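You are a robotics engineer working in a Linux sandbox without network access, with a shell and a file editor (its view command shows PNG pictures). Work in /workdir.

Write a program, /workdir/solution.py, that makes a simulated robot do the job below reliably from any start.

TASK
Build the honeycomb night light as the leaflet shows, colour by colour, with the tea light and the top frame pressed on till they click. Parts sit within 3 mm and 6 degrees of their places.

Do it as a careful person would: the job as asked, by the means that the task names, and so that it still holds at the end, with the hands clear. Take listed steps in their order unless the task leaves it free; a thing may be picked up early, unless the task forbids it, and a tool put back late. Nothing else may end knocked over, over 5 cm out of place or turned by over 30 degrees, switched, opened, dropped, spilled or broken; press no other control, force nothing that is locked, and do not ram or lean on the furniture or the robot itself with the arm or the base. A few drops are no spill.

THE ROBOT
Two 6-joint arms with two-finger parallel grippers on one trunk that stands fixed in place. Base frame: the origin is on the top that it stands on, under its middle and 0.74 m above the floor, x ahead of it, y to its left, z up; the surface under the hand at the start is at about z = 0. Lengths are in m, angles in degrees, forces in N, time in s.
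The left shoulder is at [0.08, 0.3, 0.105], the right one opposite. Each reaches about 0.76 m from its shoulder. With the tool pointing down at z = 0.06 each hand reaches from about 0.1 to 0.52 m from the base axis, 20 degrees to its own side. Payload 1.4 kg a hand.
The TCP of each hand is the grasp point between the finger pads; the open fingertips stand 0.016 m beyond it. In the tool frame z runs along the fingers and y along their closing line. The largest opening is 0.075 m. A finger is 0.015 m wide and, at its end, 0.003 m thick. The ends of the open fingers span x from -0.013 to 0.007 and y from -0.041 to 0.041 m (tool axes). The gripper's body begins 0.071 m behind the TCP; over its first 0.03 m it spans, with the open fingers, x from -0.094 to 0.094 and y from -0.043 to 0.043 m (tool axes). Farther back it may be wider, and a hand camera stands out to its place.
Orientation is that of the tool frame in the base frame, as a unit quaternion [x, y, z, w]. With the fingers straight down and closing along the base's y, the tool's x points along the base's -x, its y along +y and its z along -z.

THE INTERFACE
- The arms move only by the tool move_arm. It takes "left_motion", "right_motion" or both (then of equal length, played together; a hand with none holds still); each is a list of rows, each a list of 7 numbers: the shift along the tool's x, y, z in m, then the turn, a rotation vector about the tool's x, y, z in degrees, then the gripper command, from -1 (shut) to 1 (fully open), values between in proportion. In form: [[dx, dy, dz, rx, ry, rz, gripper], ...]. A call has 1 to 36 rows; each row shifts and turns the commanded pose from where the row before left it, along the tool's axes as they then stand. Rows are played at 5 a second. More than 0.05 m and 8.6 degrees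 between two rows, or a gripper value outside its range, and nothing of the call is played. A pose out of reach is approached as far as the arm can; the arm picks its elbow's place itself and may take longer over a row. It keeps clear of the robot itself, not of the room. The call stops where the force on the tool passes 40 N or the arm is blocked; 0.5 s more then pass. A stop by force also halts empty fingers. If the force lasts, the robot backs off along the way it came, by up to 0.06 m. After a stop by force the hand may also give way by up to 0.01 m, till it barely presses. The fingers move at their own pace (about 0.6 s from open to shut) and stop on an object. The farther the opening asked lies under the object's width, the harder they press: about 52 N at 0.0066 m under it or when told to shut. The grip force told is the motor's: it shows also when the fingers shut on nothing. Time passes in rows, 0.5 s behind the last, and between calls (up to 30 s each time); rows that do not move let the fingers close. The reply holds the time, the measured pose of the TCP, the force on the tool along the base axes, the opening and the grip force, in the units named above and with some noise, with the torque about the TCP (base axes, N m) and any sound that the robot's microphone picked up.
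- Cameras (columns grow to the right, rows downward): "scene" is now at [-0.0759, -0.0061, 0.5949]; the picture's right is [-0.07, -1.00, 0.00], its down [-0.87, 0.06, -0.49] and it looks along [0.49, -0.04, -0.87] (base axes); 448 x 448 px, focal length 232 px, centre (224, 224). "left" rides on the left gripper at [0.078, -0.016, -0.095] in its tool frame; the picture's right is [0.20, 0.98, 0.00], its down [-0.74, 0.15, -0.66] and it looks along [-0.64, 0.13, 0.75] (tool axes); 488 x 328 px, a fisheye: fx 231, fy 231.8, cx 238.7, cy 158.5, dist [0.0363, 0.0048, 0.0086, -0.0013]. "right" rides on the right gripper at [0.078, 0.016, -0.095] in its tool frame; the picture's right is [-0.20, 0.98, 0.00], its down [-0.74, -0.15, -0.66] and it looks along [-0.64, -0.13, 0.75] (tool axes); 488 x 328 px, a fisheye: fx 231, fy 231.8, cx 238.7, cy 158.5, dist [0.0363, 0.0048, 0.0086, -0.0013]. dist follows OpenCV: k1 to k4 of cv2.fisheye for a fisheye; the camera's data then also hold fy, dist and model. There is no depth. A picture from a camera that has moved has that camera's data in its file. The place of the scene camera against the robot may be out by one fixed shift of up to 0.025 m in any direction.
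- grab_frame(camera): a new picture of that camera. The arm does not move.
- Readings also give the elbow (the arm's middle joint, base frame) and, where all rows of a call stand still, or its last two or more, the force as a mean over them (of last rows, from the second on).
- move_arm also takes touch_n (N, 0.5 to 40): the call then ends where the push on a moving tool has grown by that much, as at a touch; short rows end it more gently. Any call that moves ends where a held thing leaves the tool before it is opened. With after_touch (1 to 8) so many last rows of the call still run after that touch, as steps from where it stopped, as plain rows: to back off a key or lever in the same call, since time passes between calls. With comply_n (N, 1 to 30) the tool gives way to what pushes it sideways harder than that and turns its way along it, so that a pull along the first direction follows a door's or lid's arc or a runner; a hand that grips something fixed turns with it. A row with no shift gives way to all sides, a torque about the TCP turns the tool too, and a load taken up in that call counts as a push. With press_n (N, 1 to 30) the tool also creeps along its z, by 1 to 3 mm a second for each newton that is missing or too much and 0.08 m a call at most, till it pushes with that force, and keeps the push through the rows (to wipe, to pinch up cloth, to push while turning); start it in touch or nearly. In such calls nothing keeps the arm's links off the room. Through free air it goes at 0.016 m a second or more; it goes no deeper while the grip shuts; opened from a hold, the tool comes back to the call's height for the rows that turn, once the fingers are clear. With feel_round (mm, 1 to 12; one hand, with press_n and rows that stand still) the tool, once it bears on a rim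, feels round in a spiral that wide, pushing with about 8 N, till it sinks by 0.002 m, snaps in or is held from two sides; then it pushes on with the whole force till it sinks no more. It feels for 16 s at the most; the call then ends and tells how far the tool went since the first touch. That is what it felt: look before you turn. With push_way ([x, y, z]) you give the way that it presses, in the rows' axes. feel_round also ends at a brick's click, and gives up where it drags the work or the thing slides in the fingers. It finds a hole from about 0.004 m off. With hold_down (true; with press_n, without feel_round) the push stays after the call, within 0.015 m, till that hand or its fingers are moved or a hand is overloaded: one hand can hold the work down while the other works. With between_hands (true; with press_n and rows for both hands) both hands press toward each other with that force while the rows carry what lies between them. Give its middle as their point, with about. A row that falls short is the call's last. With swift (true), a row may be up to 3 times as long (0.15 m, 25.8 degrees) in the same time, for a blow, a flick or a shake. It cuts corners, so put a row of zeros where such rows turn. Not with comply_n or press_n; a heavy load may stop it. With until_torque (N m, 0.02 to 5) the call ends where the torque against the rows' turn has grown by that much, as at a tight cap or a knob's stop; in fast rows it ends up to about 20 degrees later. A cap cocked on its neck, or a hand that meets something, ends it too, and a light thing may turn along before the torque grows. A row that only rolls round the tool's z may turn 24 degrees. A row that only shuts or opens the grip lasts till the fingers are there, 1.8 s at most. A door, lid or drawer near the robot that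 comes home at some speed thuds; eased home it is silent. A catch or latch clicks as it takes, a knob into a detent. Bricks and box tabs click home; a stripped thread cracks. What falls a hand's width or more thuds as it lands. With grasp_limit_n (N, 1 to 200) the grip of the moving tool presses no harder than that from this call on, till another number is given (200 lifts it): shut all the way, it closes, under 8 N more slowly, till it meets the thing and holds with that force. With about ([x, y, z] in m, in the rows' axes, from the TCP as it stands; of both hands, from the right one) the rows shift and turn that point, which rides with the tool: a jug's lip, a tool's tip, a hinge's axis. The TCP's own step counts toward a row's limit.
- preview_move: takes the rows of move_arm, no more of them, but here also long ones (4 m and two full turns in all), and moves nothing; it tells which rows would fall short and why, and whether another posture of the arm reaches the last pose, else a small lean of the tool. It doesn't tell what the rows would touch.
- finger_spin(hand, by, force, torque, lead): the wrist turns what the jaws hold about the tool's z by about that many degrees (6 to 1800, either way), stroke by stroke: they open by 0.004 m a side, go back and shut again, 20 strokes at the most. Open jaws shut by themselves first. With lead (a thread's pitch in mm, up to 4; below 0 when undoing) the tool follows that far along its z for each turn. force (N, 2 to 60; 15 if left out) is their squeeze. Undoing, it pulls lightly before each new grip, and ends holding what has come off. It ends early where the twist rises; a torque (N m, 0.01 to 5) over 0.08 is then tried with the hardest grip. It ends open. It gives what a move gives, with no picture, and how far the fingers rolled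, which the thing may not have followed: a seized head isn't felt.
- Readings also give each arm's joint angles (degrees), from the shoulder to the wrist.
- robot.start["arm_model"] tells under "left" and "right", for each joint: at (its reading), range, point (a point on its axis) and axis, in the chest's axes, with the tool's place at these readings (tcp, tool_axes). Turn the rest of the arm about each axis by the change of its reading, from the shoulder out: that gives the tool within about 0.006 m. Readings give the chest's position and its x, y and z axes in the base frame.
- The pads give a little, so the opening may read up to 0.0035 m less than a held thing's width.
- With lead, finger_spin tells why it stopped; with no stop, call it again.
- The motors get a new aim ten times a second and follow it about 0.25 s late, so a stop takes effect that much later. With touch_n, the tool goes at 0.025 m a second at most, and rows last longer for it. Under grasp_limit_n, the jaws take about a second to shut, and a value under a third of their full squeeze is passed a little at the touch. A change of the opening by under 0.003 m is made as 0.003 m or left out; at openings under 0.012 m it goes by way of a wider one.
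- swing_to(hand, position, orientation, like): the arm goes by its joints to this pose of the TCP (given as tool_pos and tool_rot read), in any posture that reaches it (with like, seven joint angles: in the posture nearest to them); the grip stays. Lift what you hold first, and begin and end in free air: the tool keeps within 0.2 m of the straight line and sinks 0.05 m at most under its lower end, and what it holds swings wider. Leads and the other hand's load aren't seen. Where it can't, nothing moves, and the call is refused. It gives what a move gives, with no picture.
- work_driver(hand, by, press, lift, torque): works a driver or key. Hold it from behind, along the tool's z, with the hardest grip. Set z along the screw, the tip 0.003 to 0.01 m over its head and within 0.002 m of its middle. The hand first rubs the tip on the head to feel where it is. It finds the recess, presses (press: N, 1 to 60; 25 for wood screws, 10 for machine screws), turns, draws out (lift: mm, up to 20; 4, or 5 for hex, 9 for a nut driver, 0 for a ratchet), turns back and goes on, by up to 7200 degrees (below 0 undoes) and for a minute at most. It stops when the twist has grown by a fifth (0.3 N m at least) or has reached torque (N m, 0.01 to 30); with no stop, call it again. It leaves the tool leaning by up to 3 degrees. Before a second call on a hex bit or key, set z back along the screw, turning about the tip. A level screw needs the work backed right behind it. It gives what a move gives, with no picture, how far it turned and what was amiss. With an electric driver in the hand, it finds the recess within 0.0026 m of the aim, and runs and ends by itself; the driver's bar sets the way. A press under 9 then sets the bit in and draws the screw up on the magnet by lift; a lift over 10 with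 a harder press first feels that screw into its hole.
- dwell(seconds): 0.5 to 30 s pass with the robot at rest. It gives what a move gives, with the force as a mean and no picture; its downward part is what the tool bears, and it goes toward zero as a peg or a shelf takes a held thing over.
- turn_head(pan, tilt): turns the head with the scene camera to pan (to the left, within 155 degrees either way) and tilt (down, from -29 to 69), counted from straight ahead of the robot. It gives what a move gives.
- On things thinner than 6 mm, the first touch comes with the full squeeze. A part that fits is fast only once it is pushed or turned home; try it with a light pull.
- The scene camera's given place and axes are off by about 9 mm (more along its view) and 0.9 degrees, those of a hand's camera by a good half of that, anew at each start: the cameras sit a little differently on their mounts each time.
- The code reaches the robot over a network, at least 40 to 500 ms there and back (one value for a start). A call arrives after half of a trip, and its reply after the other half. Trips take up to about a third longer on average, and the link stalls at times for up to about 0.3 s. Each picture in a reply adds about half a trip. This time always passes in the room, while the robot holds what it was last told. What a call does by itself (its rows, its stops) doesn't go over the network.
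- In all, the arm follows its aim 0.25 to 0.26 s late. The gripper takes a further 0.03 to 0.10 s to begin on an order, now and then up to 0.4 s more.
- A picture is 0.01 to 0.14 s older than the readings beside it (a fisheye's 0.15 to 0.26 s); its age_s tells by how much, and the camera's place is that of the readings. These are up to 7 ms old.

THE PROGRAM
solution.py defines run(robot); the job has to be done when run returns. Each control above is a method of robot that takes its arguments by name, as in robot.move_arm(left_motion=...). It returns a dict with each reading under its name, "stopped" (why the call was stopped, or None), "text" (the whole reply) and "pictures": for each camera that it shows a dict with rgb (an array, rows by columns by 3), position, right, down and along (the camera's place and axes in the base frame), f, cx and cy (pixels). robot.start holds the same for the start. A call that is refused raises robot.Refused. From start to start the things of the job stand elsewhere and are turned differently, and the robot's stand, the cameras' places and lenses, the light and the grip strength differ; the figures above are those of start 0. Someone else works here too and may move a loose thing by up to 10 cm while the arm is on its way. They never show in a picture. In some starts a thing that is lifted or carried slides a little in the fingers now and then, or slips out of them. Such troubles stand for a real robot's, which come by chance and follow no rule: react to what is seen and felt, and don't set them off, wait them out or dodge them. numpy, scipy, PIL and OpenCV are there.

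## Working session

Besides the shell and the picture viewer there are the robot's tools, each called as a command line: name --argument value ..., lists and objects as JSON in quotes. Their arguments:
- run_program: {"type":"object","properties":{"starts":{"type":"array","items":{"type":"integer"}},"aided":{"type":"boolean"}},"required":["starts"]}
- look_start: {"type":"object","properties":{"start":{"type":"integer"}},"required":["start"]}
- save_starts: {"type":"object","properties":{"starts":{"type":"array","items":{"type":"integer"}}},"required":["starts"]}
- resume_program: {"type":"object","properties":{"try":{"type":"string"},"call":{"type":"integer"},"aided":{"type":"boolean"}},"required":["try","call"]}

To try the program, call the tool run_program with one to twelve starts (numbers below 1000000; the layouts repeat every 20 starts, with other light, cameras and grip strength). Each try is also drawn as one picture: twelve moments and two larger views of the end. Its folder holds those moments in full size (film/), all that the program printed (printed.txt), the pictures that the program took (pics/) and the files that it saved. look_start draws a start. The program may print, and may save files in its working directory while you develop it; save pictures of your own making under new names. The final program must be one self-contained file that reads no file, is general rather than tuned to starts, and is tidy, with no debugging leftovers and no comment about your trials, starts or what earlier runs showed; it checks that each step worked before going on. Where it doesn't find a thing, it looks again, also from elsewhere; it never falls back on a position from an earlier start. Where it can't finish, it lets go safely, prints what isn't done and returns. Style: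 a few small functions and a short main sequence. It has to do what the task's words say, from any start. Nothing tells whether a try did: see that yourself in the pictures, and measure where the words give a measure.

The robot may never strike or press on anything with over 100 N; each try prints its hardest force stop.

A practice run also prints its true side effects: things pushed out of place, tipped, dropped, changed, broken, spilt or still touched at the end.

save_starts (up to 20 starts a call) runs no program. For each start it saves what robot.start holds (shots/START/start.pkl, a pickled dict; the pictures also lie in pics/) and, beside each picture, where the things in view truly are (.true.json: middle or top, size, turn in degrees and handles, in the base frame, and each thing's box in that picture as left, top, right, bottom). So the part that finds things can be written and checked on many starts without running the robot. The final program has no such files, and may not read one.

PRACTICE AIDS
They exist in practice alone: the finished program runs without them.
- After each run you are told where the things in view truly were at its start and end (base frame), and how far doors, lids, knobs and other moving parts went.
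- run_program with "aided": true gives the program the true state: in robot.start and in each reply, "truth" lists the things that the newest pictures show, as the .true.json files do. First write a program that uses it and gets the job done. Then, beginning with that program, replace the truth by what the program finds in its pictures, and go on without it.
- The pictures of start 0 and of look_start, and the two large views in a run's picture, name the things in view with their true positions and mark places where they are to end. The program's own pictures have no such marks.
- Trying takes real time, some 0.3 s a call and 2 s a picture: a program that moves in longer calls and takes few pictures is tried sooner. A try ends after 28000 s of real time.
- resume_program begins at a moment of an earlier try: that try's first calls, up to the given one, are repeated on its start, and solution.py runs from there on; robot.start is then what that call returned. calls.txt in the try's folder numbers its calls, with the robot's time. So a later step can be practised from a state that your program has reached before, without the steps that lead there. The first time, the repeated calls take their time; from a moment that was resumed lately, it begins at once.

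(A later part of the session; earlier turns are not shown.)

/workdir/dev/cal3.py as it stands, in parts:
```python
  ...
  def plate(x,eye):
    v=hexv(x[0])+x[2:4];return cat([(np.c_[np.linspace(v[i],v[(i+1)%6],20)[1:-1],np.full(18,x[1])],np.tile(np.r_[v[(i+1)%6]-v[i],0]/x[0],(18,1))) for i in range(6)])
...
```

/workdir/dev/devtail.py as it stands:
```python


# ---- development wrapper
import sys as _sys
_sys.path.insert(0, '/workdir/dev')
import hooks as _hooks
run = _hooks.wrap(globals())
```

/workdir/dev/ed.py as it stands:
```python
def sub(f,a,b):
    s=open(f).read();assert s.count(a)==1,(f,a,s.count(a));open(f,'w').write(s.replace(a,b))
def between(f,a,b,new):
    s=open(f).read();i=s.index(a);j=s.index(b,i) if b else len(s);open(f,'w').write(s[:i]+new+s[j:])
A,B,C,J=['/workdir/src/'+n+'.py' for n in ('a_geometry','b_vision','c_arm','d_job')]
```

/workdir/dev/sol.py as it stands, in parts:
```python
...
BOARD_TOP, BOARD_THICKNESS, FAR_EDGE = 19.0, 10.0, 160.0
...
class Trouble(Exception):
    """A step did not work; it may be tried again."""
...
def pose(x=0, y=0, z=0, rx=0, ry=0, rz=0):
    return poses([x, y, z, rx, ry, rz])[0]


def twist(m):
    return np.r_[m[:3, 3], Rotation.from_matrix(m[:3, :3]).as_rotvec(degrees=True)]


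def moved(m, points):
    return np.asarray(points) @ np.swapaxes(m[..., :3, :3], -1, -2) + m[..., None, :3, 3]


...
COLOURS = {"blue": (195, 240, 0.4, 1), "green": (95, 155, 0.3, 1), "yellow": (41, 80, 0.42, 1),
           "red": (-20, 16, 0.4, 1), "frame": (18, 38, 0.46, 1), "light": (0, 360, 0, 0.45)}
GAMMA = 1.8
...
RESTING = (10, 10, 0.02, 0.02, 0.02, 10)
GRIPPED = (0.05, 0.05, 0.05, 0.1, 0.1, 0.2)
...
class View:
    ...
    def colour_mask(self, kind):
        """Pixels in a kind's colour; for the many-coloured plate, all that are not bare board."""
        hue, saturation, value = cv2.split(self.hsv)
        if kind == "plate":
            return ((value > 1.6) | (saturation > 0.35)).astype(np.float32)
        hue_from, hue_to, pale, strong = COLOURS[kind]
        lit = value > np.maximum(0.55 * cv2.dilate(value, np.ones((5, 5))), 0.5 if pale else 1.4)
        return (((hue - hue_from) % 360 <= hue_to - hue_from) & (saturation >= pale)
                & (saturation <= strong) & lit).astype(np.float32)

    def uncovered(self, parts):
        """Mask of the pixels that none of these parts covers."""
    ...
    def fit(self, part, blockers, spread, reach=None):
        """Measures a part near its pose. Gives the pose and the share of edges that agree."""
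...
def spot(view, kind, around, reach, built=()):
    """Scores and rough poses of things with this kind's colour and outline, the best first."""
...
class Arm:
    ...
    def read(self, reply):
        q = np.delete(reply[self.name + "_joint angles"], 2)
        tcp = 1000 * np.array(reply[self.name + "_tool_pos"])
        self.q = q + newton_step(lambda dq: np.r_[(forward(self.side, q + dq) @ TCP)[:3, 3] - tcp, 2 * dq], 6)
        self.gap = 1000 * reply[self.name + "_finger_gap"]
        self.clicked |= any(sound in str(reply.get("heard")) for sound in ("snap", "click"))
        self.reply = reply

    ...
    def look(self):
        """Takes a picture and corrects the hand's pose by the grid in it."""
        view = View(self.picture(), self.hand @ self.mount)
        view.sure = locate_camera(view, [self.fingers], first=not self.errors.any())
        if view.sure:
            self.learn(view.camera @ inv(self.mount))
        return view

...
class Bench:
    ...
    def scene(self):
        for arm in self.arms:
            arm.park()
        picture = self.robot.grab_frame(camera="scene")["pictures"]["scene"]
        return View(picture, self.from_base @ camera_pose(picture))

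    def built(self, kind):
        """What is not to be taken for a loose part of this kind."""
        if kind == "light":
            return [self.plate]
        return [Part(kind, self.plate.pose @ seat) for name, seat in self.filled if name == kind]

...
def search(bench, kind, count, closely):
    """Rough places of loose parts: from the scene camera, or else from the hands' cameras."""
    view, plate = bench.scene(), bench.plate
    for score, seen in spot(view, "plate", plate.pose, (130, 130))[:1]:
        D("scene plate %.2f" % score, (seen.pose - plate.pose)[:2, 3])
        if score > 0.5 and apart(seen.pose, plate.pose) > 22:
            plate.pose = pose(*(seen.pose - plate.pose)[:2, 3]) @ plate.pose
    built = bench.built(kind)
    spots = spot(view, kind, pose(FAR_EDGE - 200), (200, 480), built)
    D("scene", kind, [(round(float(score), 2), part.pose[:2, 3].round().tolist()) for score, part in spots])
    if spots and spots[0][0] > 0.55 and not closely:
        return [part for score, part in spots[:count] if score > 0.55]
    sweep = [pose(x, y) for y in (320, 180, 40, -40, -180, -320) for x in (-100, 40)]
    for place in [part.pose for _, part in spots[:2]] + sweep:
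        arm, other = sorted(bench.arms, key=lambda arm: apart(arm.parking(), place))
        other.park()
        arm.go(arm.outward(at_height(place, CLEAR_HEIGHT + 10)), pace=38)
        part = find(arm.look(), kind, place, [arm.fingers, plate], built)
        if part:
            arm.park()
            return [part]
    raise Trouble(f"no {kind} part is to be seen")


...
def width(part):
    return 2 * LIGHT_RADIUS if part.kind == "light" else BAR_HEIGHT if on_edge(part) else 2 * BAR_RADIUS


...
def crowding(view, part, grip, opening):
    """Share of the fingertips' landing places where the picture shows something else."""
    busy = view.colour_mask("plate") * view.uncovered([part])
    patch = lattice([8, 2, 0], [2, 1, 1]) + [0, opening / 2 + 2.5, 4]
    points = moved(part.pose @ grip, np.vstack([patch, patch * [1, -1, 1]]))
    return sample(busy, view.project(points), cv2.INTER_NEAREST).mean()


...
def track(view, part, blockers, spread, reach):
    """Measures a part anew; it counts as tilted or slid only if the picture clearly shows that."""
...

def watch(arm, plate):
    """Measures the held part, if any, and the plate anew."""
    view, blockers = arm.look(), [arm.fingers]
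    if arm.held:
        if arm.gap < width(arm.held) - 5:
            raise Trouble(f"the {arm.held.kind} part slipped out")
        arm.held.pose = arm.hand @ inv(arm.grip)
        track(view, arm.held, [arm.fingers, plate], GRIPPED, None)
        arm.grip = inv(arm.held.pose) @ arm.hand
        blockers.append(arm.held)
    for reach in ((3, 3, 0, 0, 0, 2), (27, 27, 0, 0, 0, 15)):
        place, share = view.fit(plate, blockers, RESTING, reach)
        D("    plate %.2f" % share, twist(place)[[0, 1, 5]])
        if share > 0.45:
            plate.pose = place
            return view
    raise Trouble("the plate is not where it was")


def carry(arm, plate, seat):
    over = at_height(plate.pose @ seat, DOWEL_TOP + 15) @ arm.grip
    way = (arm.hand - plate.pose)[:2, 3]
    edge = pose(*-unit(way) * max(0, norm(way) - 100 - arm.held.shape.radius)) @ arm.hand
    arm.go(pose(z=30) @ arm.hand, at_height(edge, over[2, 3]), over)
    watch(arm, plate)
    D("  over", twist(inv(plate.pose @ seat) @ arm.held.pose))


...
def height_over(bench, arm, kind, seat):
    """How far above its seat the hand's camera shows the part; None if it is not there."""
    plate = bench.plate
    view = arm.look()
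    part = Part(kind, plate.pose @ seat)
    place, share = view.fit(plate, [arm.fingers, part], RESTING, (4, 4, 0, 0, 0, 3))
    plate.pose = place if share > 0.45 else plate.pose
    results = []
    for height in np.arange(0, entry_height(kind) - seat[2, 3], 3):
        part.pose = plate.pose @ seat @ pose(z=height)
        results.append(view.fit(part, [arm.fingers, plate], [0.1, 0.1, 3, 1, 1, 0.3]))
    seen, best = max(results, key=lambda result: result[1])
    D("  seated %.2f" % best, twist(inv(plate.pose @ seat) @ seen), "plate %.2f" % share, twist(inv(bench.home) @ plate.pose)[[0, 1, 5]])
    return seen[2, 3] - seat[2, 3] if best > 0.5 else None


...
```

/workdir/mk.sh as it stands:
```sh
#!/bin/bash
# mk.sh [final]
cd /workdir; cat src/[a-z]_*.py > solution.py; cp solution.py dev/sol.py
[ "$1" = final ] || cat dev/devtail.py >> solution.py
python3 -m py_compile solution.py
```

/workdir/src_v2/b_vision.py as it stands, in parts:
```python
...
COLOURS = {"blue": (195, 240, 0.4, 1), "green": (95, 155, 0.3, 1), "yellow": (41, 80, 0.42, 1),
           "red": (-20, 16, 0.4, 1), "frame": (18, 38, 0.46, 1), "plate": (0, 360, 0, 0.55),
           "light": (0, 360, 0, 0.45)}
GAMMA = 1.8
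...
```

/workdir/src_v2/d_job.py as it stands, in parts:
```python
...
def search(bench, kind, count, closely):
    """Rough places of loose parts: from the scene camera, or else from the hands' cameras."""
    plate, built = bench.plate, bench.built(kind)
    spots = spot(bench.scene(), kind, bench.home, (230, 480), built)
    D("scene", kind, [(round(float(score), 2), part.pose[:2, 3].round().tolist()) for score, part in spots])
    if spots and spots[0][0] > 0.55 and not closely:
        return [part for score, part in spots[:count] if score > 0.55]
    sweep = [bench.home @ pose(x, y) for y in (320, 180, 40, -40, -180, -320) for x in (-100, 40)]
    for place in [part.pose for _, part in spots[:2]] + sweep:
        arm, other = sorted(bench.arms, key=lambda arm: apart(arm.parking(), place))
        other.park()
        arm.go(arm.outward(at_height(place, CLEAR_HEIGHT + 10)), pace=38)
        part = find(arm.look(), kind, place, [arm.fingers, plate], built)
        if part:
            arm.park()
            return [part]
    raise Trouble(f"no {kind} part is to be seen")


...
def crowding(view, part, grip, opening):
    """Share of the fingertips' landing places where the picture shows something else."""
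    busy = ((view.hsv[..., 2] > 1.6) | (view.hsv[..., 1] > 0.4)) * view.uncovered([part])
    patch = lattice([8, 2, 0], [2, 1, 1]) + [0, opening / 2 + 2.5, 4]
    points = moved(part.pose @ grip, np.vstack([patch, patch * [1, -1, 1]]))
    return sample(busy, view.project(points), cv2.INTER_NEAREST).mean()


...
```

```bash
cd /workdir && PYTHONPATH=dev python3 - <<'E'
from ed import *
sub(B,''', "light": (0''',''', "plate": (0, 360, 0, 0.55),
           "light": (0''')
sub(B,'''        """Pixels in a kind's colour; for the many-coloured plate, all that are not bare board."""
        hue, saturation, value = cv2.split(self.hsv)
        if kind == "plate":
            return ((value > 1.6) | (saturation > 0.35)).astype(np.float32)
        hue_from, hue_to, pale, strong = COLOURS[kind]
''','''        hue_from, hue_to, pale, strong = COLOURS[kind]
        hue, saturation, value = cv2.split(self.hsv)
''')
sub(J,'view.colour_mask("plate") * view.uncovered([part])','((view.hsv[..., 2] > 1.6) | (view.hsv[..., 1] > 0.4)) * view.uncovered([part])')
between(J,'    view, plate = bench.scene(), bench.plate','    D("scene"','''    plate, built = bench.plate, bench.built(kind)
    spots = spot(bench.scene(), kind, pose(FAR_EDGE - 200), (200, 480), built)
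''')
between(J,'def watch(','def carry(','''def follow_plate(view, plate, blockers):
    """Measures the loose plate anew, searching ever wider if it has been moved."""
    for shift, turn in ((3, 2), (24, 8), (105, 14)):
        place, share = view.fit(plate, blockers, RESTING, (shift, shift, 0, 0, 0, turn))
        D("    plate %.2f" % share, twist(place)[[0, 1, 5]])
        if share > 0.45:
            plate.pose = place
            return
    raise Trouble("the plate is not where it was")


def watch(arm, plate):
    """Measures the held part and the plate anew."""
    part = arm.held
    if arm.gap < width(part) - 5:
        raise Trouble(f"the {part.kind} part slipped out")
    view = arm.look()
    part.pose = arm.hand @ inv(arm.grip)
    track(view, part, [arm.fingers, plate], GRIPPED, None)
    arm.grip = inv(part.pose) @ arm.hand
    follow_plate(view, plate, [arm.fingers, part])


''')
sub(J,'''    place, share = view.fit(plate, [arm.fingers, part], RESTING, (4, 4, 0, 0, 0, 3))
    plate.pose = place if share > 0.45 else plate.pose
''','''    follow_plate(view, plate, [arm.fingers, part])
''')
sub(J,''', "plate %.2f" % share, twist(inv(bench.home)''',''', twist(inv(bench.home)''')
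E
./mk.sh; cat > dev/undef.py <<'E'
import ast,builtins,sys
src=open(sys.argv[1] if len(sys.argv)>1 else '/workdir/dev/sol.py').read();t=ast.parse(src)
import symtable
top=symtable.symtable(src,'x','exec');g={s.get_name() for s in top.get_symbols() if s.is_assigned() or s.is_imported() or s.is_namespace()}|set(dir(builtins));used=set()
def walk(tb):
    for s in tb.get_symbols():
        if s.is_global() and s.is_referenced():
            used.add(s.get_name())
            if s.get_name() not in g|{'D'}: print('undefined',s.get_name(),'in',tb.get_name())
        elif tb.get_type()=='function' and s.is_local() and not s.is_referenced() and s.get_name() not in ('_','self') and not any(s.get_name() in [x.get_name() for x in c.get_symbols()] for c in tb.get_children()): print('unused local',s.get_name(),'in',tb.get_name())
    for c in tb.get_children(): walk(c)
walk(top);print('unused',g-set(dir(builtins))-used)
print('long lines',[i+1 for i,l in enumerate(src.split('\n')) if len(l)>120 and not l.strip().startswith('D(')])
E
python3 dev/undef.py; grep -h "plate 0\.[0-6]" runs/01[34]_*/dbg.txt | grep -o "plate 0\.[0-9]*" | sort | uniq -c | tr '\n' ' '
```

```text
unused local gap in finger_shape
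unused local z in finger_shape
unused local thickness in finger_shape
unused local .0 in genexpr
unused local across in crossings
unused local along in crossings
unused local .0 in genexpr
unused local mask in spot
unused local .0 in genexpr
unused local .0 in genexpr
unused local .0 in genexpr
unused local .0 in genexpr
unused local .0 in genexpr
unused local seats in choose
unused local part in choose
unused local seat in choose
unused local .0 in genexpr
unused local view in best_plan
unused local .0 in genexpr
unused {'run'}
long lines []
      1 plate 0.21       1 plate 0.23       1 plate 0.25       1 plate 0.27       1 plate 0.33       1 plate 0.59       1 plate 0.61       4 plate 0.62       3 plate 0.63       1 plate 0.64       3 plate 0.65       5 plate 0.66       3 plate 0.67       9 plate 0.68       7 plate 0.69 
```

run_program --starts '[22,37,27,24,39,38,20,31,32,23,25,34]' --aided true

```text
start 22: the program ran to its end; ended at 769 s after 444 calls; force stops 0; side effects: none; picture: runs/015_start22/film.png
truly, at the start (base frame, m): dowelled hexagon plate middle [0.296, -0.177, 0.051], turned -89.0 degrees; blue drilled bar middle [0.234, -0.003, 0.031], turned 1.0 degrees; blue drilled bar middle [0.35, -0.3, 0.031], turned 1.0 degrees; blue drilled bar middle [0.342, 0.099, 0.031], turned 1.0 degrees; green drilled bar middle [0.345, -0.051, 0.031], turned 1.0 degrees; green drilled bar middle [0.233, 0.047, 0.031], turned 1.0 degrees; green drilled bar middle [0.241, -0.353, 0.031], turned 1.0 degrees; yellow drilled bar middle [0.232, 0.097, 0.031], turned 1.0 degrees; yellow drilled bar middle [0.351, -0.35, 0.031], turned 1.0 degrees; yellow drilled bar middle [0.344, -0.001, 0.031], turned 1.0 degrees; red drilled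 bar middle [0.24, -0.303, 0.031], turned 1.0 degrees; red drilled bar middle [0.343, 0.049, 0.031], turned 1.0 degrees; red drilled bar middle [0.235, -0.053, 0.031], turned 1.0 degrees; battery tea light middle [0.268, 0.158, 0.038], turned -89.0 degrees; hexagon top frame middle [0.302, -0.465, 0.032], turned -89.0 degrees; black craft board middle [0.296, -0.177, 0.014], turned -89.0 degrees
truly, at the end (base frame, m): dowelled hexagon plate middle [0.296, -0.179, 0.051], turned -87.0 degrees; blue drilled bar middle [0.343, -0.176, 0.032], turned 93.0 degrees; blue drilled bar middle [0.27, -0.139, 0.032], turned 33.0 degrees; blue drilled bar middle [0.274, -0.221, 0.032], turned -27.0 degrees; green drilled bar middle [0.317, -0.137, 0.042], turned -27.0 degrees; green drilled bar middle [0.248, -0.181, 0.042], turned 93.0 degrees; green drilled bar middle [0.322, -0.219, 0.042], turned 33.0 degrees; yellow drilled bar middle [0.344, -0.176, 0.052], turned 93.0 degrees; yellow drilled bar middle [0.27, -0.139, 0.052], turned 33.0 degrees; yellow drilled bar middle [0.274, -0.221, 0.052], turned -27.0 degrees; red drilled bar middle [0.321, -0.218, 0.062], turned 33.0 degrees; red drilled bar middle [0.249, -0.181, 0.062], turned 93.0 degrees; red drilled bar middle [0.317, -0.136, 0.062], turned -27.0 degrees; battery tea light middle [0.296, -0.179, 0.046], turned -174.0 degrees; hexagon top frame middle [0.296, -0.179, 0.073], turned -87.0 degrees; black craft board middle [0.296, -0.177, 0.014], turned -89.0 degrees

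start 37: the program ran to its end; ended at 805 s after 474 calls; force stops 0; side effects: none; picture: runs/015_start37/film.png
truly, at the start (base frame, m): dowelled hexagon plate middle [0.344, -0.038, 0.051], turned -93.0 degrees; blue drilled bar middle [0.294, 0.14, 0.031], turned -3.0 degrees; blue drilled bar middle [0.391, -0.165, 0.031], turned -3.0 degrees; blue drilled bar middle [0.409, 0.235, 0.031], turned -3.0 degrees; green drilled bar middle [0.402, 0.085, 0.031], turned -3.0 degrees; green drilled bar middle [0.297, 0.19, 0.031], turned -3.0 degrees; green drilled bar middle [0.278, -0.21, 0.031], turned -3.0 degrees; yellow drilled bar middle [0.299, 0.24, 0.031], turned -3.0 degrees; yellow drilled bar middle [0.388, -0.215, 0.031], turned -3.0 degrees; yellow drilled bar middle [0.404, 0.135, 0.031], turned -3.0 degrees; red drilled bar middle [0.281, -0.16, 0.031], turned -3.0 degrees; red drilled bar middle [0.406, 0.185, 0.031], turned -3.0 degrees; red drilled bar middle [0.292, 0.09, 0.031], turned -3.0 degrees; battery tea light middle [0.34, 0.298, 0.038], turned -93.0 degrees; hexagon top frame middle [0.331, -0.326, 0.032], turned -93.0 degrees; black craft board middle [0.344, -0.038, 0.014], turned -93.0 degrees
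truly, at the end (base frame, m): dowelled hexagon plate middle [0.344, -0.039, 0.051], turned -92.0 degrees; blue drilled bar middle [0.322, 0.003, 0.032], turned 28.0 degrees; blue drilled bar middle [0.392, -0.041, 0.032], turned 88.0 degrees; blue drilled bar middle [0.319, -0.079, 0.032], turned -32.0 degrees; green drilled bar middle [0.297, -0.037, 0.042], turned -92.0 degrees; green drilled bar middle [0.37, 0.001, 0.042], turned -33.0 degrees; green drilled bar middle [0.366, -0.081, 0.042], turned 27.0 degrees; yellow drilled bar middle [0.319, -0.079, 0.052], turned -32.0 degrees; yellow drilled bar middle [0.392, -0.041, 0.052], turned 88.0 degrees; yellow drilled bar middle [0.322, 0.003, 0.052], turned 28.0 degrees; red drilled bar middle [0.367, -0.081, 0.062], turned 28.0 degrees; red drilled bar middle [0.37, 0.001, 0.062], turned -32.0 degrees; red drilled bar middle [0.297, -0.037, 0.062], turned -92.0 degrees; battery tea light middle [0.344, -0.039, 0.046], turned -155.0 degrees; hexagon top frame middle [0.344, -0.039, 0.073], turned -92.0 degrees

start 27: the program ran to its end; ended at 718 s after 443 calls; force stops 0; side effects: none; picture: runs/015_start27/film.png
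truly, at the start (base frame, m): dowelled hexagon plate middle [0.348, -0.029, 0.051], turned -93.0 degrees; blue drilled bar middle [0.301, 0.15, 0.031], turned -3.0 degrees; blue drilled bar middle [0.393, -0.156, 0.031], turned -3.0 degrees; blue drilled bar middle [0.416, 0.243, 0.031], turned -3.0 degrees; green drilled bar middle [0.407, 0.093, 0.031], turned -3.0 degrees; green drilled bar middle [0.304, 0.199, 0.031], turned -3.0 degrees; green drilled bar middle [0.28, -0.2, 0.031], turned -3.0 degrees; yellow drilled bar middle [0.307, 0.249, 0.031], turned -3.0 degrees; yellow drilled bar middle [0.39, -0.206, 0.031], turned -3.0 degrees; yellow drilled bar middle [0.41, 0.143, 0.031], turned -3.0 degrees; red drilled bar middle [0.283, -0.15, 0.031], turned -3.0 degrees; red drilled bar middle [0.413, 0.193, 0.031], turned -3.0 degrees; red drilled bar middle [0.298, 0.1, 0.031], turned -3.0 degrees; battery tea light middle [0.348, 0.307, 0.038], turned -93.0 degrees; hexagon top frame middle [0.331, -0.316, 0.032], turned -93.0 degrees; black craft board middle [0.348, -0.029, 0.014], turned -93.0 degrees
truly, at the end (base frame, m): dowelled hexagon plate middle [0.347, -0.028, 0.051], turned -92.0 degrees; blue drilled bar middle [0.325, 0.014, 0.032], turned 28.0 degrees; blue drilled bar middle [0.394, -0.03, 0.032], turned 87.0 degrees; blue drilled bar middle [0.321, -0.068, 0.032], turned -33.0 degrees; green drilled bar middle [0.299, -0.026, 0.042], turned -93.0 degrees; green drilled bar middle [0.372, 0.012, 0.042], turned -32.0 degrees; green drilled bar middle [0.369, -0.07, 0.042], turned 27.0 degrees; yellow drilled bar middle [0.321, -0.068, 0.052], turned -32.0 degrees; yellow drilled bar middle [0.394, -0.03, 0.052], turned 87.0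 degrees; yellow drilled bar middle [0.325, 0.014, 0.052], turned 28.0 degrees; red drilled bar middle [0.369, -0.07, 0.062], turned 28.0 degrees; red drilled bar middle [0.373, 0.012, 0.062], turned -32.0 degrees; red drilled bar middle [0.299, -0.026, 0.062], turned -92.0 degrees; battery tea light middle [0.347, -0.028, 0.046], turned -151.0 degrees; hexagon top frame middle [0.347, -0.028, 0.073], turned -92.0 degrees

start 24: the program ran to its end; ended at 782 s after 452 calls; force stops 0; side effects: none; picture: runs/015_start24/film.png
truly, at the start (base frame, m): dowelled hexagon plate middle [0.344, -0.074, 0.051], turned -95.0 degrees; blue drilled bar middle [0.302, 0.105, 0.031], turned -5.0 degrees; blue drilled bar middle [0.385, -0.204, 0.031], turned -5.0 degrees; blue drilled bar middle [0.421, 0.195, 0.031], turned -5.0 degrees; green drilled bar middle [0.408, 0.045, 0.031], turned -5.0 degrees; green drilled bar middle [0.307, 0.155, 0.031], turned -5.0 degrees; green drilled bar middle [0.271, -0.243, 0.031], turned -5.0 degrees; yellow drilled bar middle [0.312, 0.205, 0.031], turned -5.0 degrees; yellow drilled bar middle [0.38, -0.253, 0.031], turned -5.0 degrees; yellow drilled bar middle [0.412, 0.095, 0.031], turned -5.0 degrees; red drilled bar middle [0.275, -0.194, 0.031], turned -5.0 degrees; red drilled bar middle [0.417, 0.145, 0.031], turned -5.0 degrees; red drilled bar middle [0.298, 0.055, 0.031], turned -5.0 degrees; battery tea light middle [0.355, 0.261, 0.038], turned -95.0 degrees; hexagon top frame middle [0.318, -0.361, 0.032], turned -95.0 degrees; black craft board middle [0.344, -0.074, 0.014], turned -95.0 degrees
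truly, at the end (base frame, m): dowelled hexagon plate middle [0.343, -0.074, 0.051], turned -94.0 degrees; blue drilled bar middle [0.317, -0.114, 0.032], turned -34.0 degrees; blue drilled bar middle [0.391, -0.077, 0.032], turned 86.0 degrees; blue drilled bar middle [0.322, -0.031, 0.032], turned 26.0 degrees; green drilled bar middle [0.296, -0.071, 0.042], turned 86.0 degrees; green drilled bar middle [0.37, -0.036, 0.042], turned -34.0 degrees; green drilled bar middle [0.364, -0.117, 0.042], turned 26.0 degrees; yellow drilled bar middle [0.317, -0.114, 0.052], turned -34.0 degrees; yellow drilled bar middle [0.391, -0.077, 0.052], turned 86.0 degrees; yellow drilled bar middle [0.322, -0.032, 0.052], turned 26.0 degrees; red drilled bar middle [0.364, -0.117, 0.062], turned 26.0 degrees; red drilled bar middle [0.37, -0.035, 0.062], turned -34.0 degrees; red drilled bar middle [0.295, -0.071, 0.062], turned 86.0 degrees; battery tea light middle [0.343, -0.074, 0.046], turned -149.0 degrees; hexagon top frame middle [0.343, -0.074, 0.073], turned -94.0 degrees

start 39: the program ran to its end; ended at 1102 s after 487 calls; force stops 0; side effects: none; picture: runs/015_start39/film.png
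truly, at the start (base frame, m): dowelled hexagon plate middle [0.362, -0.051, 0.051], turned -90.0 degrees; blue drilled bar middle [0.305, 0.124, 0.031], turned 0.0 degrees; blue drilled bar middle [0.413, -0.176, 0.031], turned 0.0 degrees; blue drilled bar middle [0.416, 0.224, 0.031], turned 0.0 degrees; green drilled bar middle [0.414, 0.074, 0.031], turned 0.0 degrees; green drilled bar middle [0.305, 0.174, 0.031], turned 0.0 degrees; green drilled bar middle [0.302, -0.226, 0.031], turned 0.0 degrees; yellow drilled bar middle [0.306, 0.224, 0.031], turned 0.0 degrees; yellow drilled bar middle [0.412, -0.226, 0.031], turned 0.0 degrees; yellow drilled bar middle [0.415, 0.124, 0.031], turned 0.0 degrees; red drilled bar middle [0.303, -0.176, 0.031], turned 0.0 degrees; red drilled bar middle [0.415, 0.174, 0.031], turned 0.0 degrees; red drilled bar middle [0.304, 0.074, 0.031], turned 0.0 degrees; battery tea light middle [0.344, 0.284, 0.038], turned -90.0 degrees; hexagon top frame middle [0.359, -0.339, 0.032], turned -90.0 degrees; black craft board middle [0.362, -0.051, 0.014], turned -90.0 degrees
truly, at the end (base frame, m): dowelled hexagon plate middle [0.357, 0.002, 0.051], turned -65.0 degrees; blue drilled bar middle [0.318, 0.029, 0.032], turned 55.0 degrees; blue drilled bar middle [0.399, 0.021, 0.032], turned 115.0 degrees; blue drilled bar middle [0.352, -0.046, 0.032], turned -5.0 degrees; green drilled bar middle [0.314, -0.018, 0.042], turned -65.0 degrees; green drilled bar middle [0.361, 0.049, 0.042], turned -5.0 degrees; green drilled bar middle [0.395, -0.025, 0.042], turned 55.0 degrees; yellow drilled bar middle [0.352, -0.045, 0.052], turned -5.0 degrees; yellow drilled bar middle [0.399, 0.021, 0.052], turned 115.0 degrees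; yellow drilled bar middle [0.318, 0.029, 0.052], turned 55.0 degrees; red drilled bar middle [0.395, -0.026, 0.062], turned 55.0 degrees; red drilled bar middle [0.36, 0.049, 0.062], turned -5.0 degrees; red drilled bar middle [0.313, -0.019, 0.062], turned -65.0 degrees; battery tea light middle [0.357, 0.002, 0.046], turned -131.0 degrees; hexagon top frame middle [0.359, -0.338, 0.032], turned -91.0 degrees
Stopped: the plate is not where it was. Not done: 1 frame

start 38: the program ran to its end; ended at 703 s after 446 calls; force stops 0; side effects: none; picture: runs/015_start38/film.png
truly, at the start (base frame, m): dowelled hexagon plate middle [0.339, -0.01, 0.051], turned -91.0 degrees; blue drilled bar middle [0.283, 0.165, 0.031], turned -1.0 degrees; blue drilled bar middle [0.39, -0.136, 0.031], turned -1.0 degrees; blue drilled bar middle [0.395, 0.264, 0.031], turned -1.0 degrees; green drilled bar middle [0.393, 0.114, 0.031], turned -1.0 degrees; green drilled bar middle [0.284, 0.215, 0.031], turned -1.0 degrees; green drilled bar middle [0.279, -0.185, 0.031], turned -1.0 degrees; yellow drilled bar middle [0.285, 0.265, 0.031], turned -1.0 degrees; yellow drilled bar middle [0.389, -0.186, 0.031], turned -1.0 degrees; yellow drilled bar middle [0.393, 0.164, 0.031], turned -1.0 degrees; red drilled bar middle [0.28, -0.135, 0.031], turned -1.0 degrees; red drilled bar middle [0.394, 0.214, 0.031], turned -1.0 degrees; red drilled bar middle [0.283, 0.115, 0.031], turned -1.0 degrees; battery tea light middle [0.323, 0.325, 0.038], turned -91.0 degrees; hexagon top frame middle [0.335, -0.298, 0.032], turned -91.0 degrees; black craft board middle [0.339, -0.01, 0.014], turned -91.0 degrees
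truly, at the end (base frame, m): dowelled hexagon plate middle [0.335, -0.01, 0.051], turned -90.0 degrees; blue drilled bar middle [0.383, -0.01, 0.032], turned -90.0 degrees; blue drilled bar middle [0.311, 0.031, 0.032], turned 30.0 degrees; blue drilled bar middle [0.312, -0.051, 0.032], turned -30.0 degrees; green drilled bar middle [0.288, -0.01, 0.042], turned -90.0 degrees; green drilled bar middle [0.358, 0.032, 0.042], turned -30.0 degrees; green drilled bar middle [0.359, -0.051, 0.042], turned 31.0 degrees; yellow drilled bar middle [0.383, -0.01, 0.052], turned -90.0 degrees; yellow drilled bar middle [0.312, 0.031, 0.052], turned 30.0 degrees; yellow drilled bar middle [0.312, -0.051, 0.052], turned -30.0 degrees; red drilled bar middle [0.359, -0.051, 0.062], turned 31.0 degrees; red drilled bar middle [0.359, 0.032, 0.062], turned -30.0 degrees; red drilled bar middle [0.288, -0.01, 0.062], turned -90.0 degrees; battery tea light middle [0.335, -0.01, 0.046], turned -159.0 degrees; hexagon top frame middle [0.335, -0.01, 0.073], turned -90.0 degrees

start 20: the program ran to its end; ended at 780 s after 433 calls; force stops 0; side effects: none; picture: runs/015_start20/film.png
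truly, at the start (base frame, m): dowelled hexagon plate middle [0.304, -0.029, 0.051], turned -87.0 degrees; blue drilled bar middle [0.238, 0.143, 0.031], turned 3.0 degrees; blue drilled bar middle [0.362, -0.152, 0.031], turned 3.0 degrees; blue drilled bar middle [0.343, 0.248, 0.031], turned 3.0 degrees; green drilled bar middle [0.35, 0.098, 0.031], turned 3.0 degrees; green drilled bar middle [0.236, 0.193, 0.031], turned 3.0 degrees; green drilled bar middle [0.254, -0.207, 0.031], turned 3.0 degrees; yellow drilled bar middle [0.234, 0.243, 0.031], turned 3.0 degrees; yellow drilled bar middle [0.364, -0.202, 0.031], turned 3.0 degrees; yellow drilled bar middle [0.348, 0.148, 0.031], turned 3.0 degrees; red drilled bar middle [0.252, -0.157, 0.031], turned 3.0 degrees; red drilled bar middle [0.346, 0.198, 0.031], turned 3.0 degrees; red drilled bar middle [0.24, 0.093, 0.031], turned 3.0 degrees; battery tea light middle [0.269, 0.304, 0.038], turned -87.0 degrees; hexagon top frame middle [0.317, -0.317, 0.032], turned -87.0 degrees; black craft board middle [0.304, -0.029, 0.014], turned -87.0 degrees
truly, at the end (base frame, m): dowelled hexagon plate middle [0.303, -0.029, 0.051], turned -89.0 degrees; blue drilled bar middle [0.351, -0.028, 0.032], turned -89.0 degrees; blue drilled bar middle [0.278, 0.012, 0.032], turned 31.0 degrees; blue drilled bar middle [0.28, -0.071, 0.032], turned -29.0 degrees; green drilled bar middle [0.255, -0.03, 0.042], turned -88.0 degrees; green drilled bar middle [0.326, 0.013, 0.042], turned -29.0 degrees; green drilled bar middle [0.328, -0.069, 0.042], turned 31.0 degrees; yellow drilled bar middle [0.35, -0.028, 0.052], turned -89.0 degrees; yellow drilled bar middle [0.278, 0.012, 0.052], turned 31.0 degrees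; yellow drilled bar middle [0.28, -0.071, 0.052], turned -28.0 degrees; red drilled bar middle [0.328, -0.069, 0.062], turned 31.0 degrees; red drilled bar middle [0.326, 0.013, 0.062], turned -29.0 degrees; red drilled bar middle [0.256, -0.03, 0.062], turned -89.0 degrees; battery tea light middle [0.303, -0.029, 0.046], turned -149.0 degrees; hexagon top frame middle [0.303, -0.029, 0.073], turned -89.0 degrees

start 31: the program ran to its end; ended at 685 s after 421 calls; force stops 0; side effects: none; picture: runs/015_start31/film.png
truly, at the start (base frame, m): dowelled hexagon plate middle [0.3, -0.025, 0.051], turned -93.0 degrees; blue drilled bar middle [0.251, 0.153, 0.031], turned -3.0 degrees; blue drilled bar middle [0.346, -0.152, 0.031], turned -3.0 degrees; blue drilled bar middle [0.366, 0.247, 0.031], turned -3.0 degrees; green drilled bar middle [0.359, 0.097, 0.031], turned -3.0 degrees; green drilled bar middle [0.254, 0.203, 0.031], turned -3.0 degrees; green drilled bar middle [0.234, -0.197, 0.031], turned -3.0 degrees; yellow drilled bar middle [0.256, 0.253, 0.031], turned -3.0 degrees; yellow drilled bar middle [0.343, -0.202, 0.031], turned -3.0 degrees; yellow drilled bar middle [0.361, 0.147, 0.031], turned -3.0 degrees; red drilled bar middle [0.236, -0.147, 0.031], turned -3.0 degrees; red drilled bar middle [0.364, 0.197, 0.031], turned -3.0 degrees; red drilled bar middle [0.249, 0.103, 0.031], turned -3.0 degrees; battery tea light middle [0.297, 0.311, 0.038], turned -93.0 degrees; hexagon top frame middle [0.286, -0.313, 0.032], turned -93.0 degrees; black craft board middle [0.3, -0.025, 0.014], turned -93.0 degrees
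truly, at the end (base frame, m): dowelled hexagon plate middle [0.298, -0.025, 0.051], turned -94.0 degrees; blue drilled bar middle [0.346, -0.028, 0.032], turned -94.0 degrees; blue drilled bar middle [0.278, 0.018, 0.032], turned 27.0 degrees; blue drilled bar middle [0.272, -0.065, 0.032], turned -34.0 degrees; green drilled bar middle [0.251, -0.023, 0.042], turned -93.0 degrees; green drilled bar middle [0.325, 0.014, 0.042], turned -34.0 degrees; green drilled bar middle [0.32, -0.068, 0.042], turned 27.0 degrees; yellow drilled bar middle [0.346, -0.028, 0.052], turned -94.0 degrees; yellow drilled bar middle [0.277, 0.017, 0.052], turned 26.0 degrees; yellow drilled bar middle [0.272, -0.065, 0.052], turned -33.0 degrees; red drilled bar middle [0.32, -0.068, 0.062], turned 26.0 degrees; red drilled bar middle [0.325, 0.014, 0.062], turned -34.0 degrees; red drilled bar middle [0.251, -0.022, 0.062], turned -94.0 degrees; battery tea light middle [0.298, -0.025, 0.046], turned -155.0 degrees; hexagon top frame middle [0.298, -0.025, 0.073], turned -94.0 degrees

start 32: the program ran to its end; ended at 759 s after 432 calls; force stops 0; side effects: none; picture: runs/015_start32/film.png
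truly, at the start (base frame, m): dowelled hexagon plate middle [0.301, 0.019, 0.051], turned -88.0 degrees; blue drilled bar middle [0.238, 0.193, 0.031], turned 2.0 degrees; blue drilled bar middle [0.356, -0.104, 0.031], turned 2.0 degrees; blue drilled bar middle [0.346, 0.296, 0.031], turned 2.0 degrees; green drilled bar middle [0.35, 0.146, 0.031], turned 2.0 degrees; green drilled bar middle [0.237, 0.243, 0.031], turned 2.0 degrees; green drilled bar middle [0.248, -0.157, 0.031], turned 2.0 degrees; yellow drilled bar middle [0.236, 0.293, 0.031], turned 2.0 degrees; yellow drilled bar middle [0.358, -0.154, 0.031], turned 2.0 degrees; yellow drilled bar middle [0.348, 0.196, 0.031], turned 2.0 degrees; red drilled bar middle [0.246, -0.107, 0.031], turned 2.0 degrees; red drilled bar middle [0.347, 0.246, 0.031], turned 2.0 degrees; red drilled bar middle [0.24, 0.143, 0.031], turned 2.0 degrees; battery tea light middle [0.272, 0.354, 0.038], turned -88.0 degrees; hexagon top frame middle [0.309, -0.269, 0.032], turned -88.0 degrees; black craft board middle [0.301, 0.019, 0.014], turned -88.0 degrees
truly, at the end (base frame, m): dowelled hexagon plate middle [0.3, 0.02, 0.051], turned -88.0 degrees; blue drilled bar middle [0.277, -0.022, 0.032], turned -28.0 degrees; blue drilled bar middle [0.275, 0.06, 0.032], turned 32.0 degrees; blue drilled bar middle [0.347, 0.022, 0.032], turned -88.0 degrees; green drilled bar middle [0.252, 0.018, 0.042], turned -88.0 degrees; green drilled bar middle [0.322, 0.062, 0.042], turned -28.0 degrees; green drilled bar middle [0.325, -0.021, 0.042], turned 32.0 degrees; yellow drilled bar middle [0.347, 0.021, 0.052], turned -88.0 degrees; yellow drilled bar middle [0.274, 0.06, 0.052], turned 32.0 degrees; yellow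 drilled bar middle [0.277, -0.023, 0.052], turned -28.0 degrees; red drilled bar middle [0.325, -0.021, 0.062], turned 32.0 degrees; red drilled bar middle [0.322, 0.062, 0.062], turned -28.0 degrees; red drilled bar middle [0.252, 0.018, 0.062], turned -88.0 degrees; battery tea light middle [0.3, 0.02, 0.046], turned -165.0 degrees; hexagon top frame middle [0.3, 0.02, 0.073], turned -88.0 degrees

start 23: the program ran to its end; ended at 685 s after 457 calls; force stops 0; side effects: none; picture: runs/015_start23/film.png
truly, at the start (base frame, m): dowelled hexagon plate middle [0.368, -0.013, 0.051], turned -91.0 degrees; blue drilled bar middle [0.314, 0.164, 0.031], turned -1.0 degrees; blue drilled bar middle [0.417, -0.139, 0.031], turned -1.0 degrees; blue drilled bar middle [0.426, 0.261, 0.031], turned -1.0 degrees; green drilled bar middle [0.423, 0.111, 0.031], turned -1.0 degrees; green drilled bar middle [0.315, 0.214, 0.031], turned -1.0 degrees; green drilled bar middle [0.306, -0.186, 0.031], turned -1.0 degrees; yellow drilled bar middle [0.316, 0.264, 0.031], turned -1.0 degrees; yellow drilled bar middle [0.416, -0.189, 0.031], turned -1.0 degrees; yellow drilled bar middle [0.424, 0.161, 0.031], turned -1.0 degrees; red drilled bar middle [0.307, -0.136, 0.031], turned -1.0 degrees; red drilled bar middle [0.425, 0.211, 0.031], turned -1.0 degrees; red drilled bar middle [0.313, 0.114, 0.031], turned -1.0 degrees; battery tea light middle [0.355, 0.323, 0.038], turned -91.0 degrees; hexagon top frame middle [0.362, -0.301, 0.032], turned -91.0 degrees; black craft board middle [0.368, -0.013, 0.014], turned -91.0 degrees
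truly, at the end (base frame, m): dowelled hexagon plate middle [0.366, -0.013, 0.051], turned -92.0 degrees; blue drilled bar middle [0.343, 0.029, 0.032], turned 28.0 degrees; blue drilled bar middle [0.413, -0.014, 0.032], turned 88.0 degrees; blue drilled bar middle [0.341, -0.053, 0.032], turned -32.0 degrees; green drilled bar middle [0.318, -0.011, 0.042], turned -92.0 degrees; green drilled bar middle [0.391, 0.027, 0.042], turned -32.0 degrees; green drilled bar middle [0.388, -0.054, 0.042], turned 28.0 degrees; yellow drilled bar middle [0.341, -0.053, 0.052], turned -32.0 degrees; yellow drilled bar middle [0.413, -0.014, 0.052], turned 88.0 degrees; yellow drilled bar middle [0.344, 0.029, 0.052], turned 28.0 degrees; red drilled bar middle [0.388, -0.055, 0.062], turned 28.0 degrees; red drilled bar middle [0.391, 0.028, 0.062], turned -33.0 degrees; red drilled bar middle [0.318, -0.011, 0.062], turned -92.0 degrees; battery tea light middle [0.366, -0.013, 0.046], turned -156.0 degrees; hexagon top frame middle [0.366, -0.013, 0.073], turned -92.0 degrees

start 25: the program ran to its end; ended at 708 s after 441 calls; force stops 0; side effects: none; picture: runs/015_start25/film.png
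truly, at the start (base frame, m): dowelled hexagon plate middle [0.359, -0.033, 0.051], turned -88.0 degrees; blue drilled bar middle [0.295, 0.14, 0.031], turned 2.0 degrees; blue drilled bar middle [0.416, -0.156, 0.031], turned 2.0 degrees; blue drilled bar middle [0.402, 0.243, 0.031], turned 2.0 degrees; green drilled bar middle [0.407, 0.093, 0.031], turned 2.0 degrees; green drilled bar middle [0.294, 0.19, 0.031], turned 2.0 degrees; green drilled bar middle [0.308, -0.21, 0.031], turned 2.0 degrees; yellow drilled bar middle [0.292, 0.239, 0.031], turned 2.0 degrees; yellow drilled bar middle [0.418, -0.206, 0.031], turned 2.0 degrees; yellow drilled bar middle [0.405, 0.143, 0.031], turned 2.0 degrees; red drilled bar middle [0.306, -0.16, 0.031], turned 2.0 degrees; red drilled bar middle [0.404, 0.193, 0.031], turned 2.0 degrees; red drilled bar middle [0.297, 0.09, 0.031], turned 2.0 degrees; battery tea light middle [0.328, 0.301, 0.038], turned -88.0 degrees; hexagon top frame middle [0.369, -0.321, 0.032], turned -88.0 degrees; black craft board middle [0.359, -0.033, 0.014], turned -88.0 degrees
truly, at the end (base frame, m): dowelled hexagon plate middle [0.358, -0.034, 0.051], turned -87.0 degrees; blue drilled bar middle [0.332, 0.006, 0.032], turned 33.0 degrees; blue drilled bar middle [0.406, -0.03, 0.032], turned 93.0 degrees; blue drilled bar middle [0.337, -0.076, 0.032], turned -27.0 degrees; green drilled bar middle [0.311, -0.037, 0.042], turned -87.0 degrees; green drilled bar middle [0.38, 0.009, 0.042], turned -27.0 degrees; green drilled bar middle [0.384, -0.073, 0.042], turned 33.0 degrees; yellow drilled bar middle [0.332, 0.006, 0.052], turned 33.0 degrees; yellow drilled bar middle [0.406, -0.031, 0.052], turned 94.0 degrees;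 yellow drilled bar middle [0.337, -0.077, 0.052], turned -27.0 degrees; red drilled bar middle [0.385, -0.073, 0.062], turned 33.0 degrees; red drilled bar middle [0.38, 0.009, 0.062], turned -27.0 degrees; red drilled bar middle [0.311, -0.036, 0.062], turned -87.0 degrees; battery tea light middle [0.358, -0.034, 0.046], turned -154.0 degrees; hexagon top frame middle [0.358, -0.034, 0.073], turned -87.0 degrees

start 34: the program ran to its end; ended at 719 s after 437 calls; force stops 0; side effects: none; picture: runs/015_start34/film.png
truly, at the start (base frame, m): dowelled hexagon plate middle [0.36, -0.049, 0.051], turned -91.0 degrees; blue drilled bar middle [0.305, 0.127, 0.031], turned -1.0 degrees; blue drilled bar middle [0.41, -0.175, 0.031], turned -1.0 degrees; blue drilled bar middle [0.416, 0.225, 0.031], turned -1.0 degrees; green drilled bar middle [0.414, 0.075, 0.031], turned -1.0 degrees; green drilled bar middle [0.306, 0.177, 0.031], turned -1.0 degrees; green drilled bar middle [0.3, -0.223, 0.031], turned -1.0 degrees; yellow drilled bar middle [0.306, 0.227, 0.031], turned -1.0 degrees; yellow drilled bar middle [0.41, -0.225, 0.031], turned -1.0 degrees; yellow drilled bar middle [0.415, 0.125, 0.031], turned -1.0 degrees; red drilled bar middle [0.3, -0.173, 0.031], turned -1.0 degrees; red drilled bar middle [0.416, 0.175, 0.031], turned -1.0 degrees; red drilled bar middle [0.304, 0.077, 0.031], turned -1.0 degrees; battery tea light middle [0.345, 0.286, 0.038], turned -91.0 degrees; hexagon top frame middle [0.356, -0.337, 0.032], turned -91.0 degrees; black craft board middle [0.36, -0.049, 0.014], turned -91.0 degrees
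truly, at the end (base frame, m): dowelled hexagon plate middle [0.358, -0.048, 0.051], turned -90.0 degrees; blue drilled bar middle [0.335, -0.007, 0.032], turned 30.0 degrees; blue drilled bar middle [0.405, -0.049, 0.032], turned 90.0 degrees; blue drilled bar middle [0.334, -0.089, 0.032], turned -30.0 degrees; green drilled bar middle [0.31, -0.048, 0.042], turned -91.0 degrees; green drilled bar middle [0.382, -0.008, 0.042], turned -30.0 degrees; green drilled bar middle [0.382, -0.089, 0.042], turned 29.0 degrees; yellow drilled bar middle [0.334, -0.007, 0.052], turned 30.0 degrees; yellow drilled bar middle [0.405, -0.049, 0.052], turned 90.0 degrees; yellow drilled bar middle [0.334, -0.089, 0.052], turned -30.0 degrees; red drilled bar middle [0.382, -0.089, 0.062], turned 30.0 degrees; red drilled bar middle [0.382, -0.007, 0.062], turned -31.0 degrees; red drilled bar middle [0.31, -0.048, 0.062], turned -90.0 degrees; battery tea light middle [0.358, -0.048, 0.046], turned -151.0 degrees; hexagon top frame middle [0.358, -0.048, 0.073], turned -90.0 degrees
```

```bash
cd /workdir && cat mk.sh && ls && ls runs 2>/dev/null | tail -20; wc -l src/*.py
```

```text
#!/bin/bash
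# mk.sh [final]
cd /workdir; cat src/[a-z]_*.py > solution.py; cp solution.py dev/sol.py
[ "$1" = final ] || cat dev/devtail.py >> solution.py
python3 -m py_compile solution.py
__pycache__
dev
mk.sh
pics
runs
shots
solution.py
src
src_v1
src_v2
start0
v
014_start15
014_start16
014_start17
014_start2
014_start6
014_start7
014_start8
014_start9
015_start20
015_start22
015_start23
015_start24
015_start25
015_start27
015_start31
015_start32
015_start34
015_start37
015_start38
015_start39
  210 src/a_geometry.py
  296 src/b_vision.py
  252 src/c_arm.py
  445 src/d_job.py
 1203 total
```

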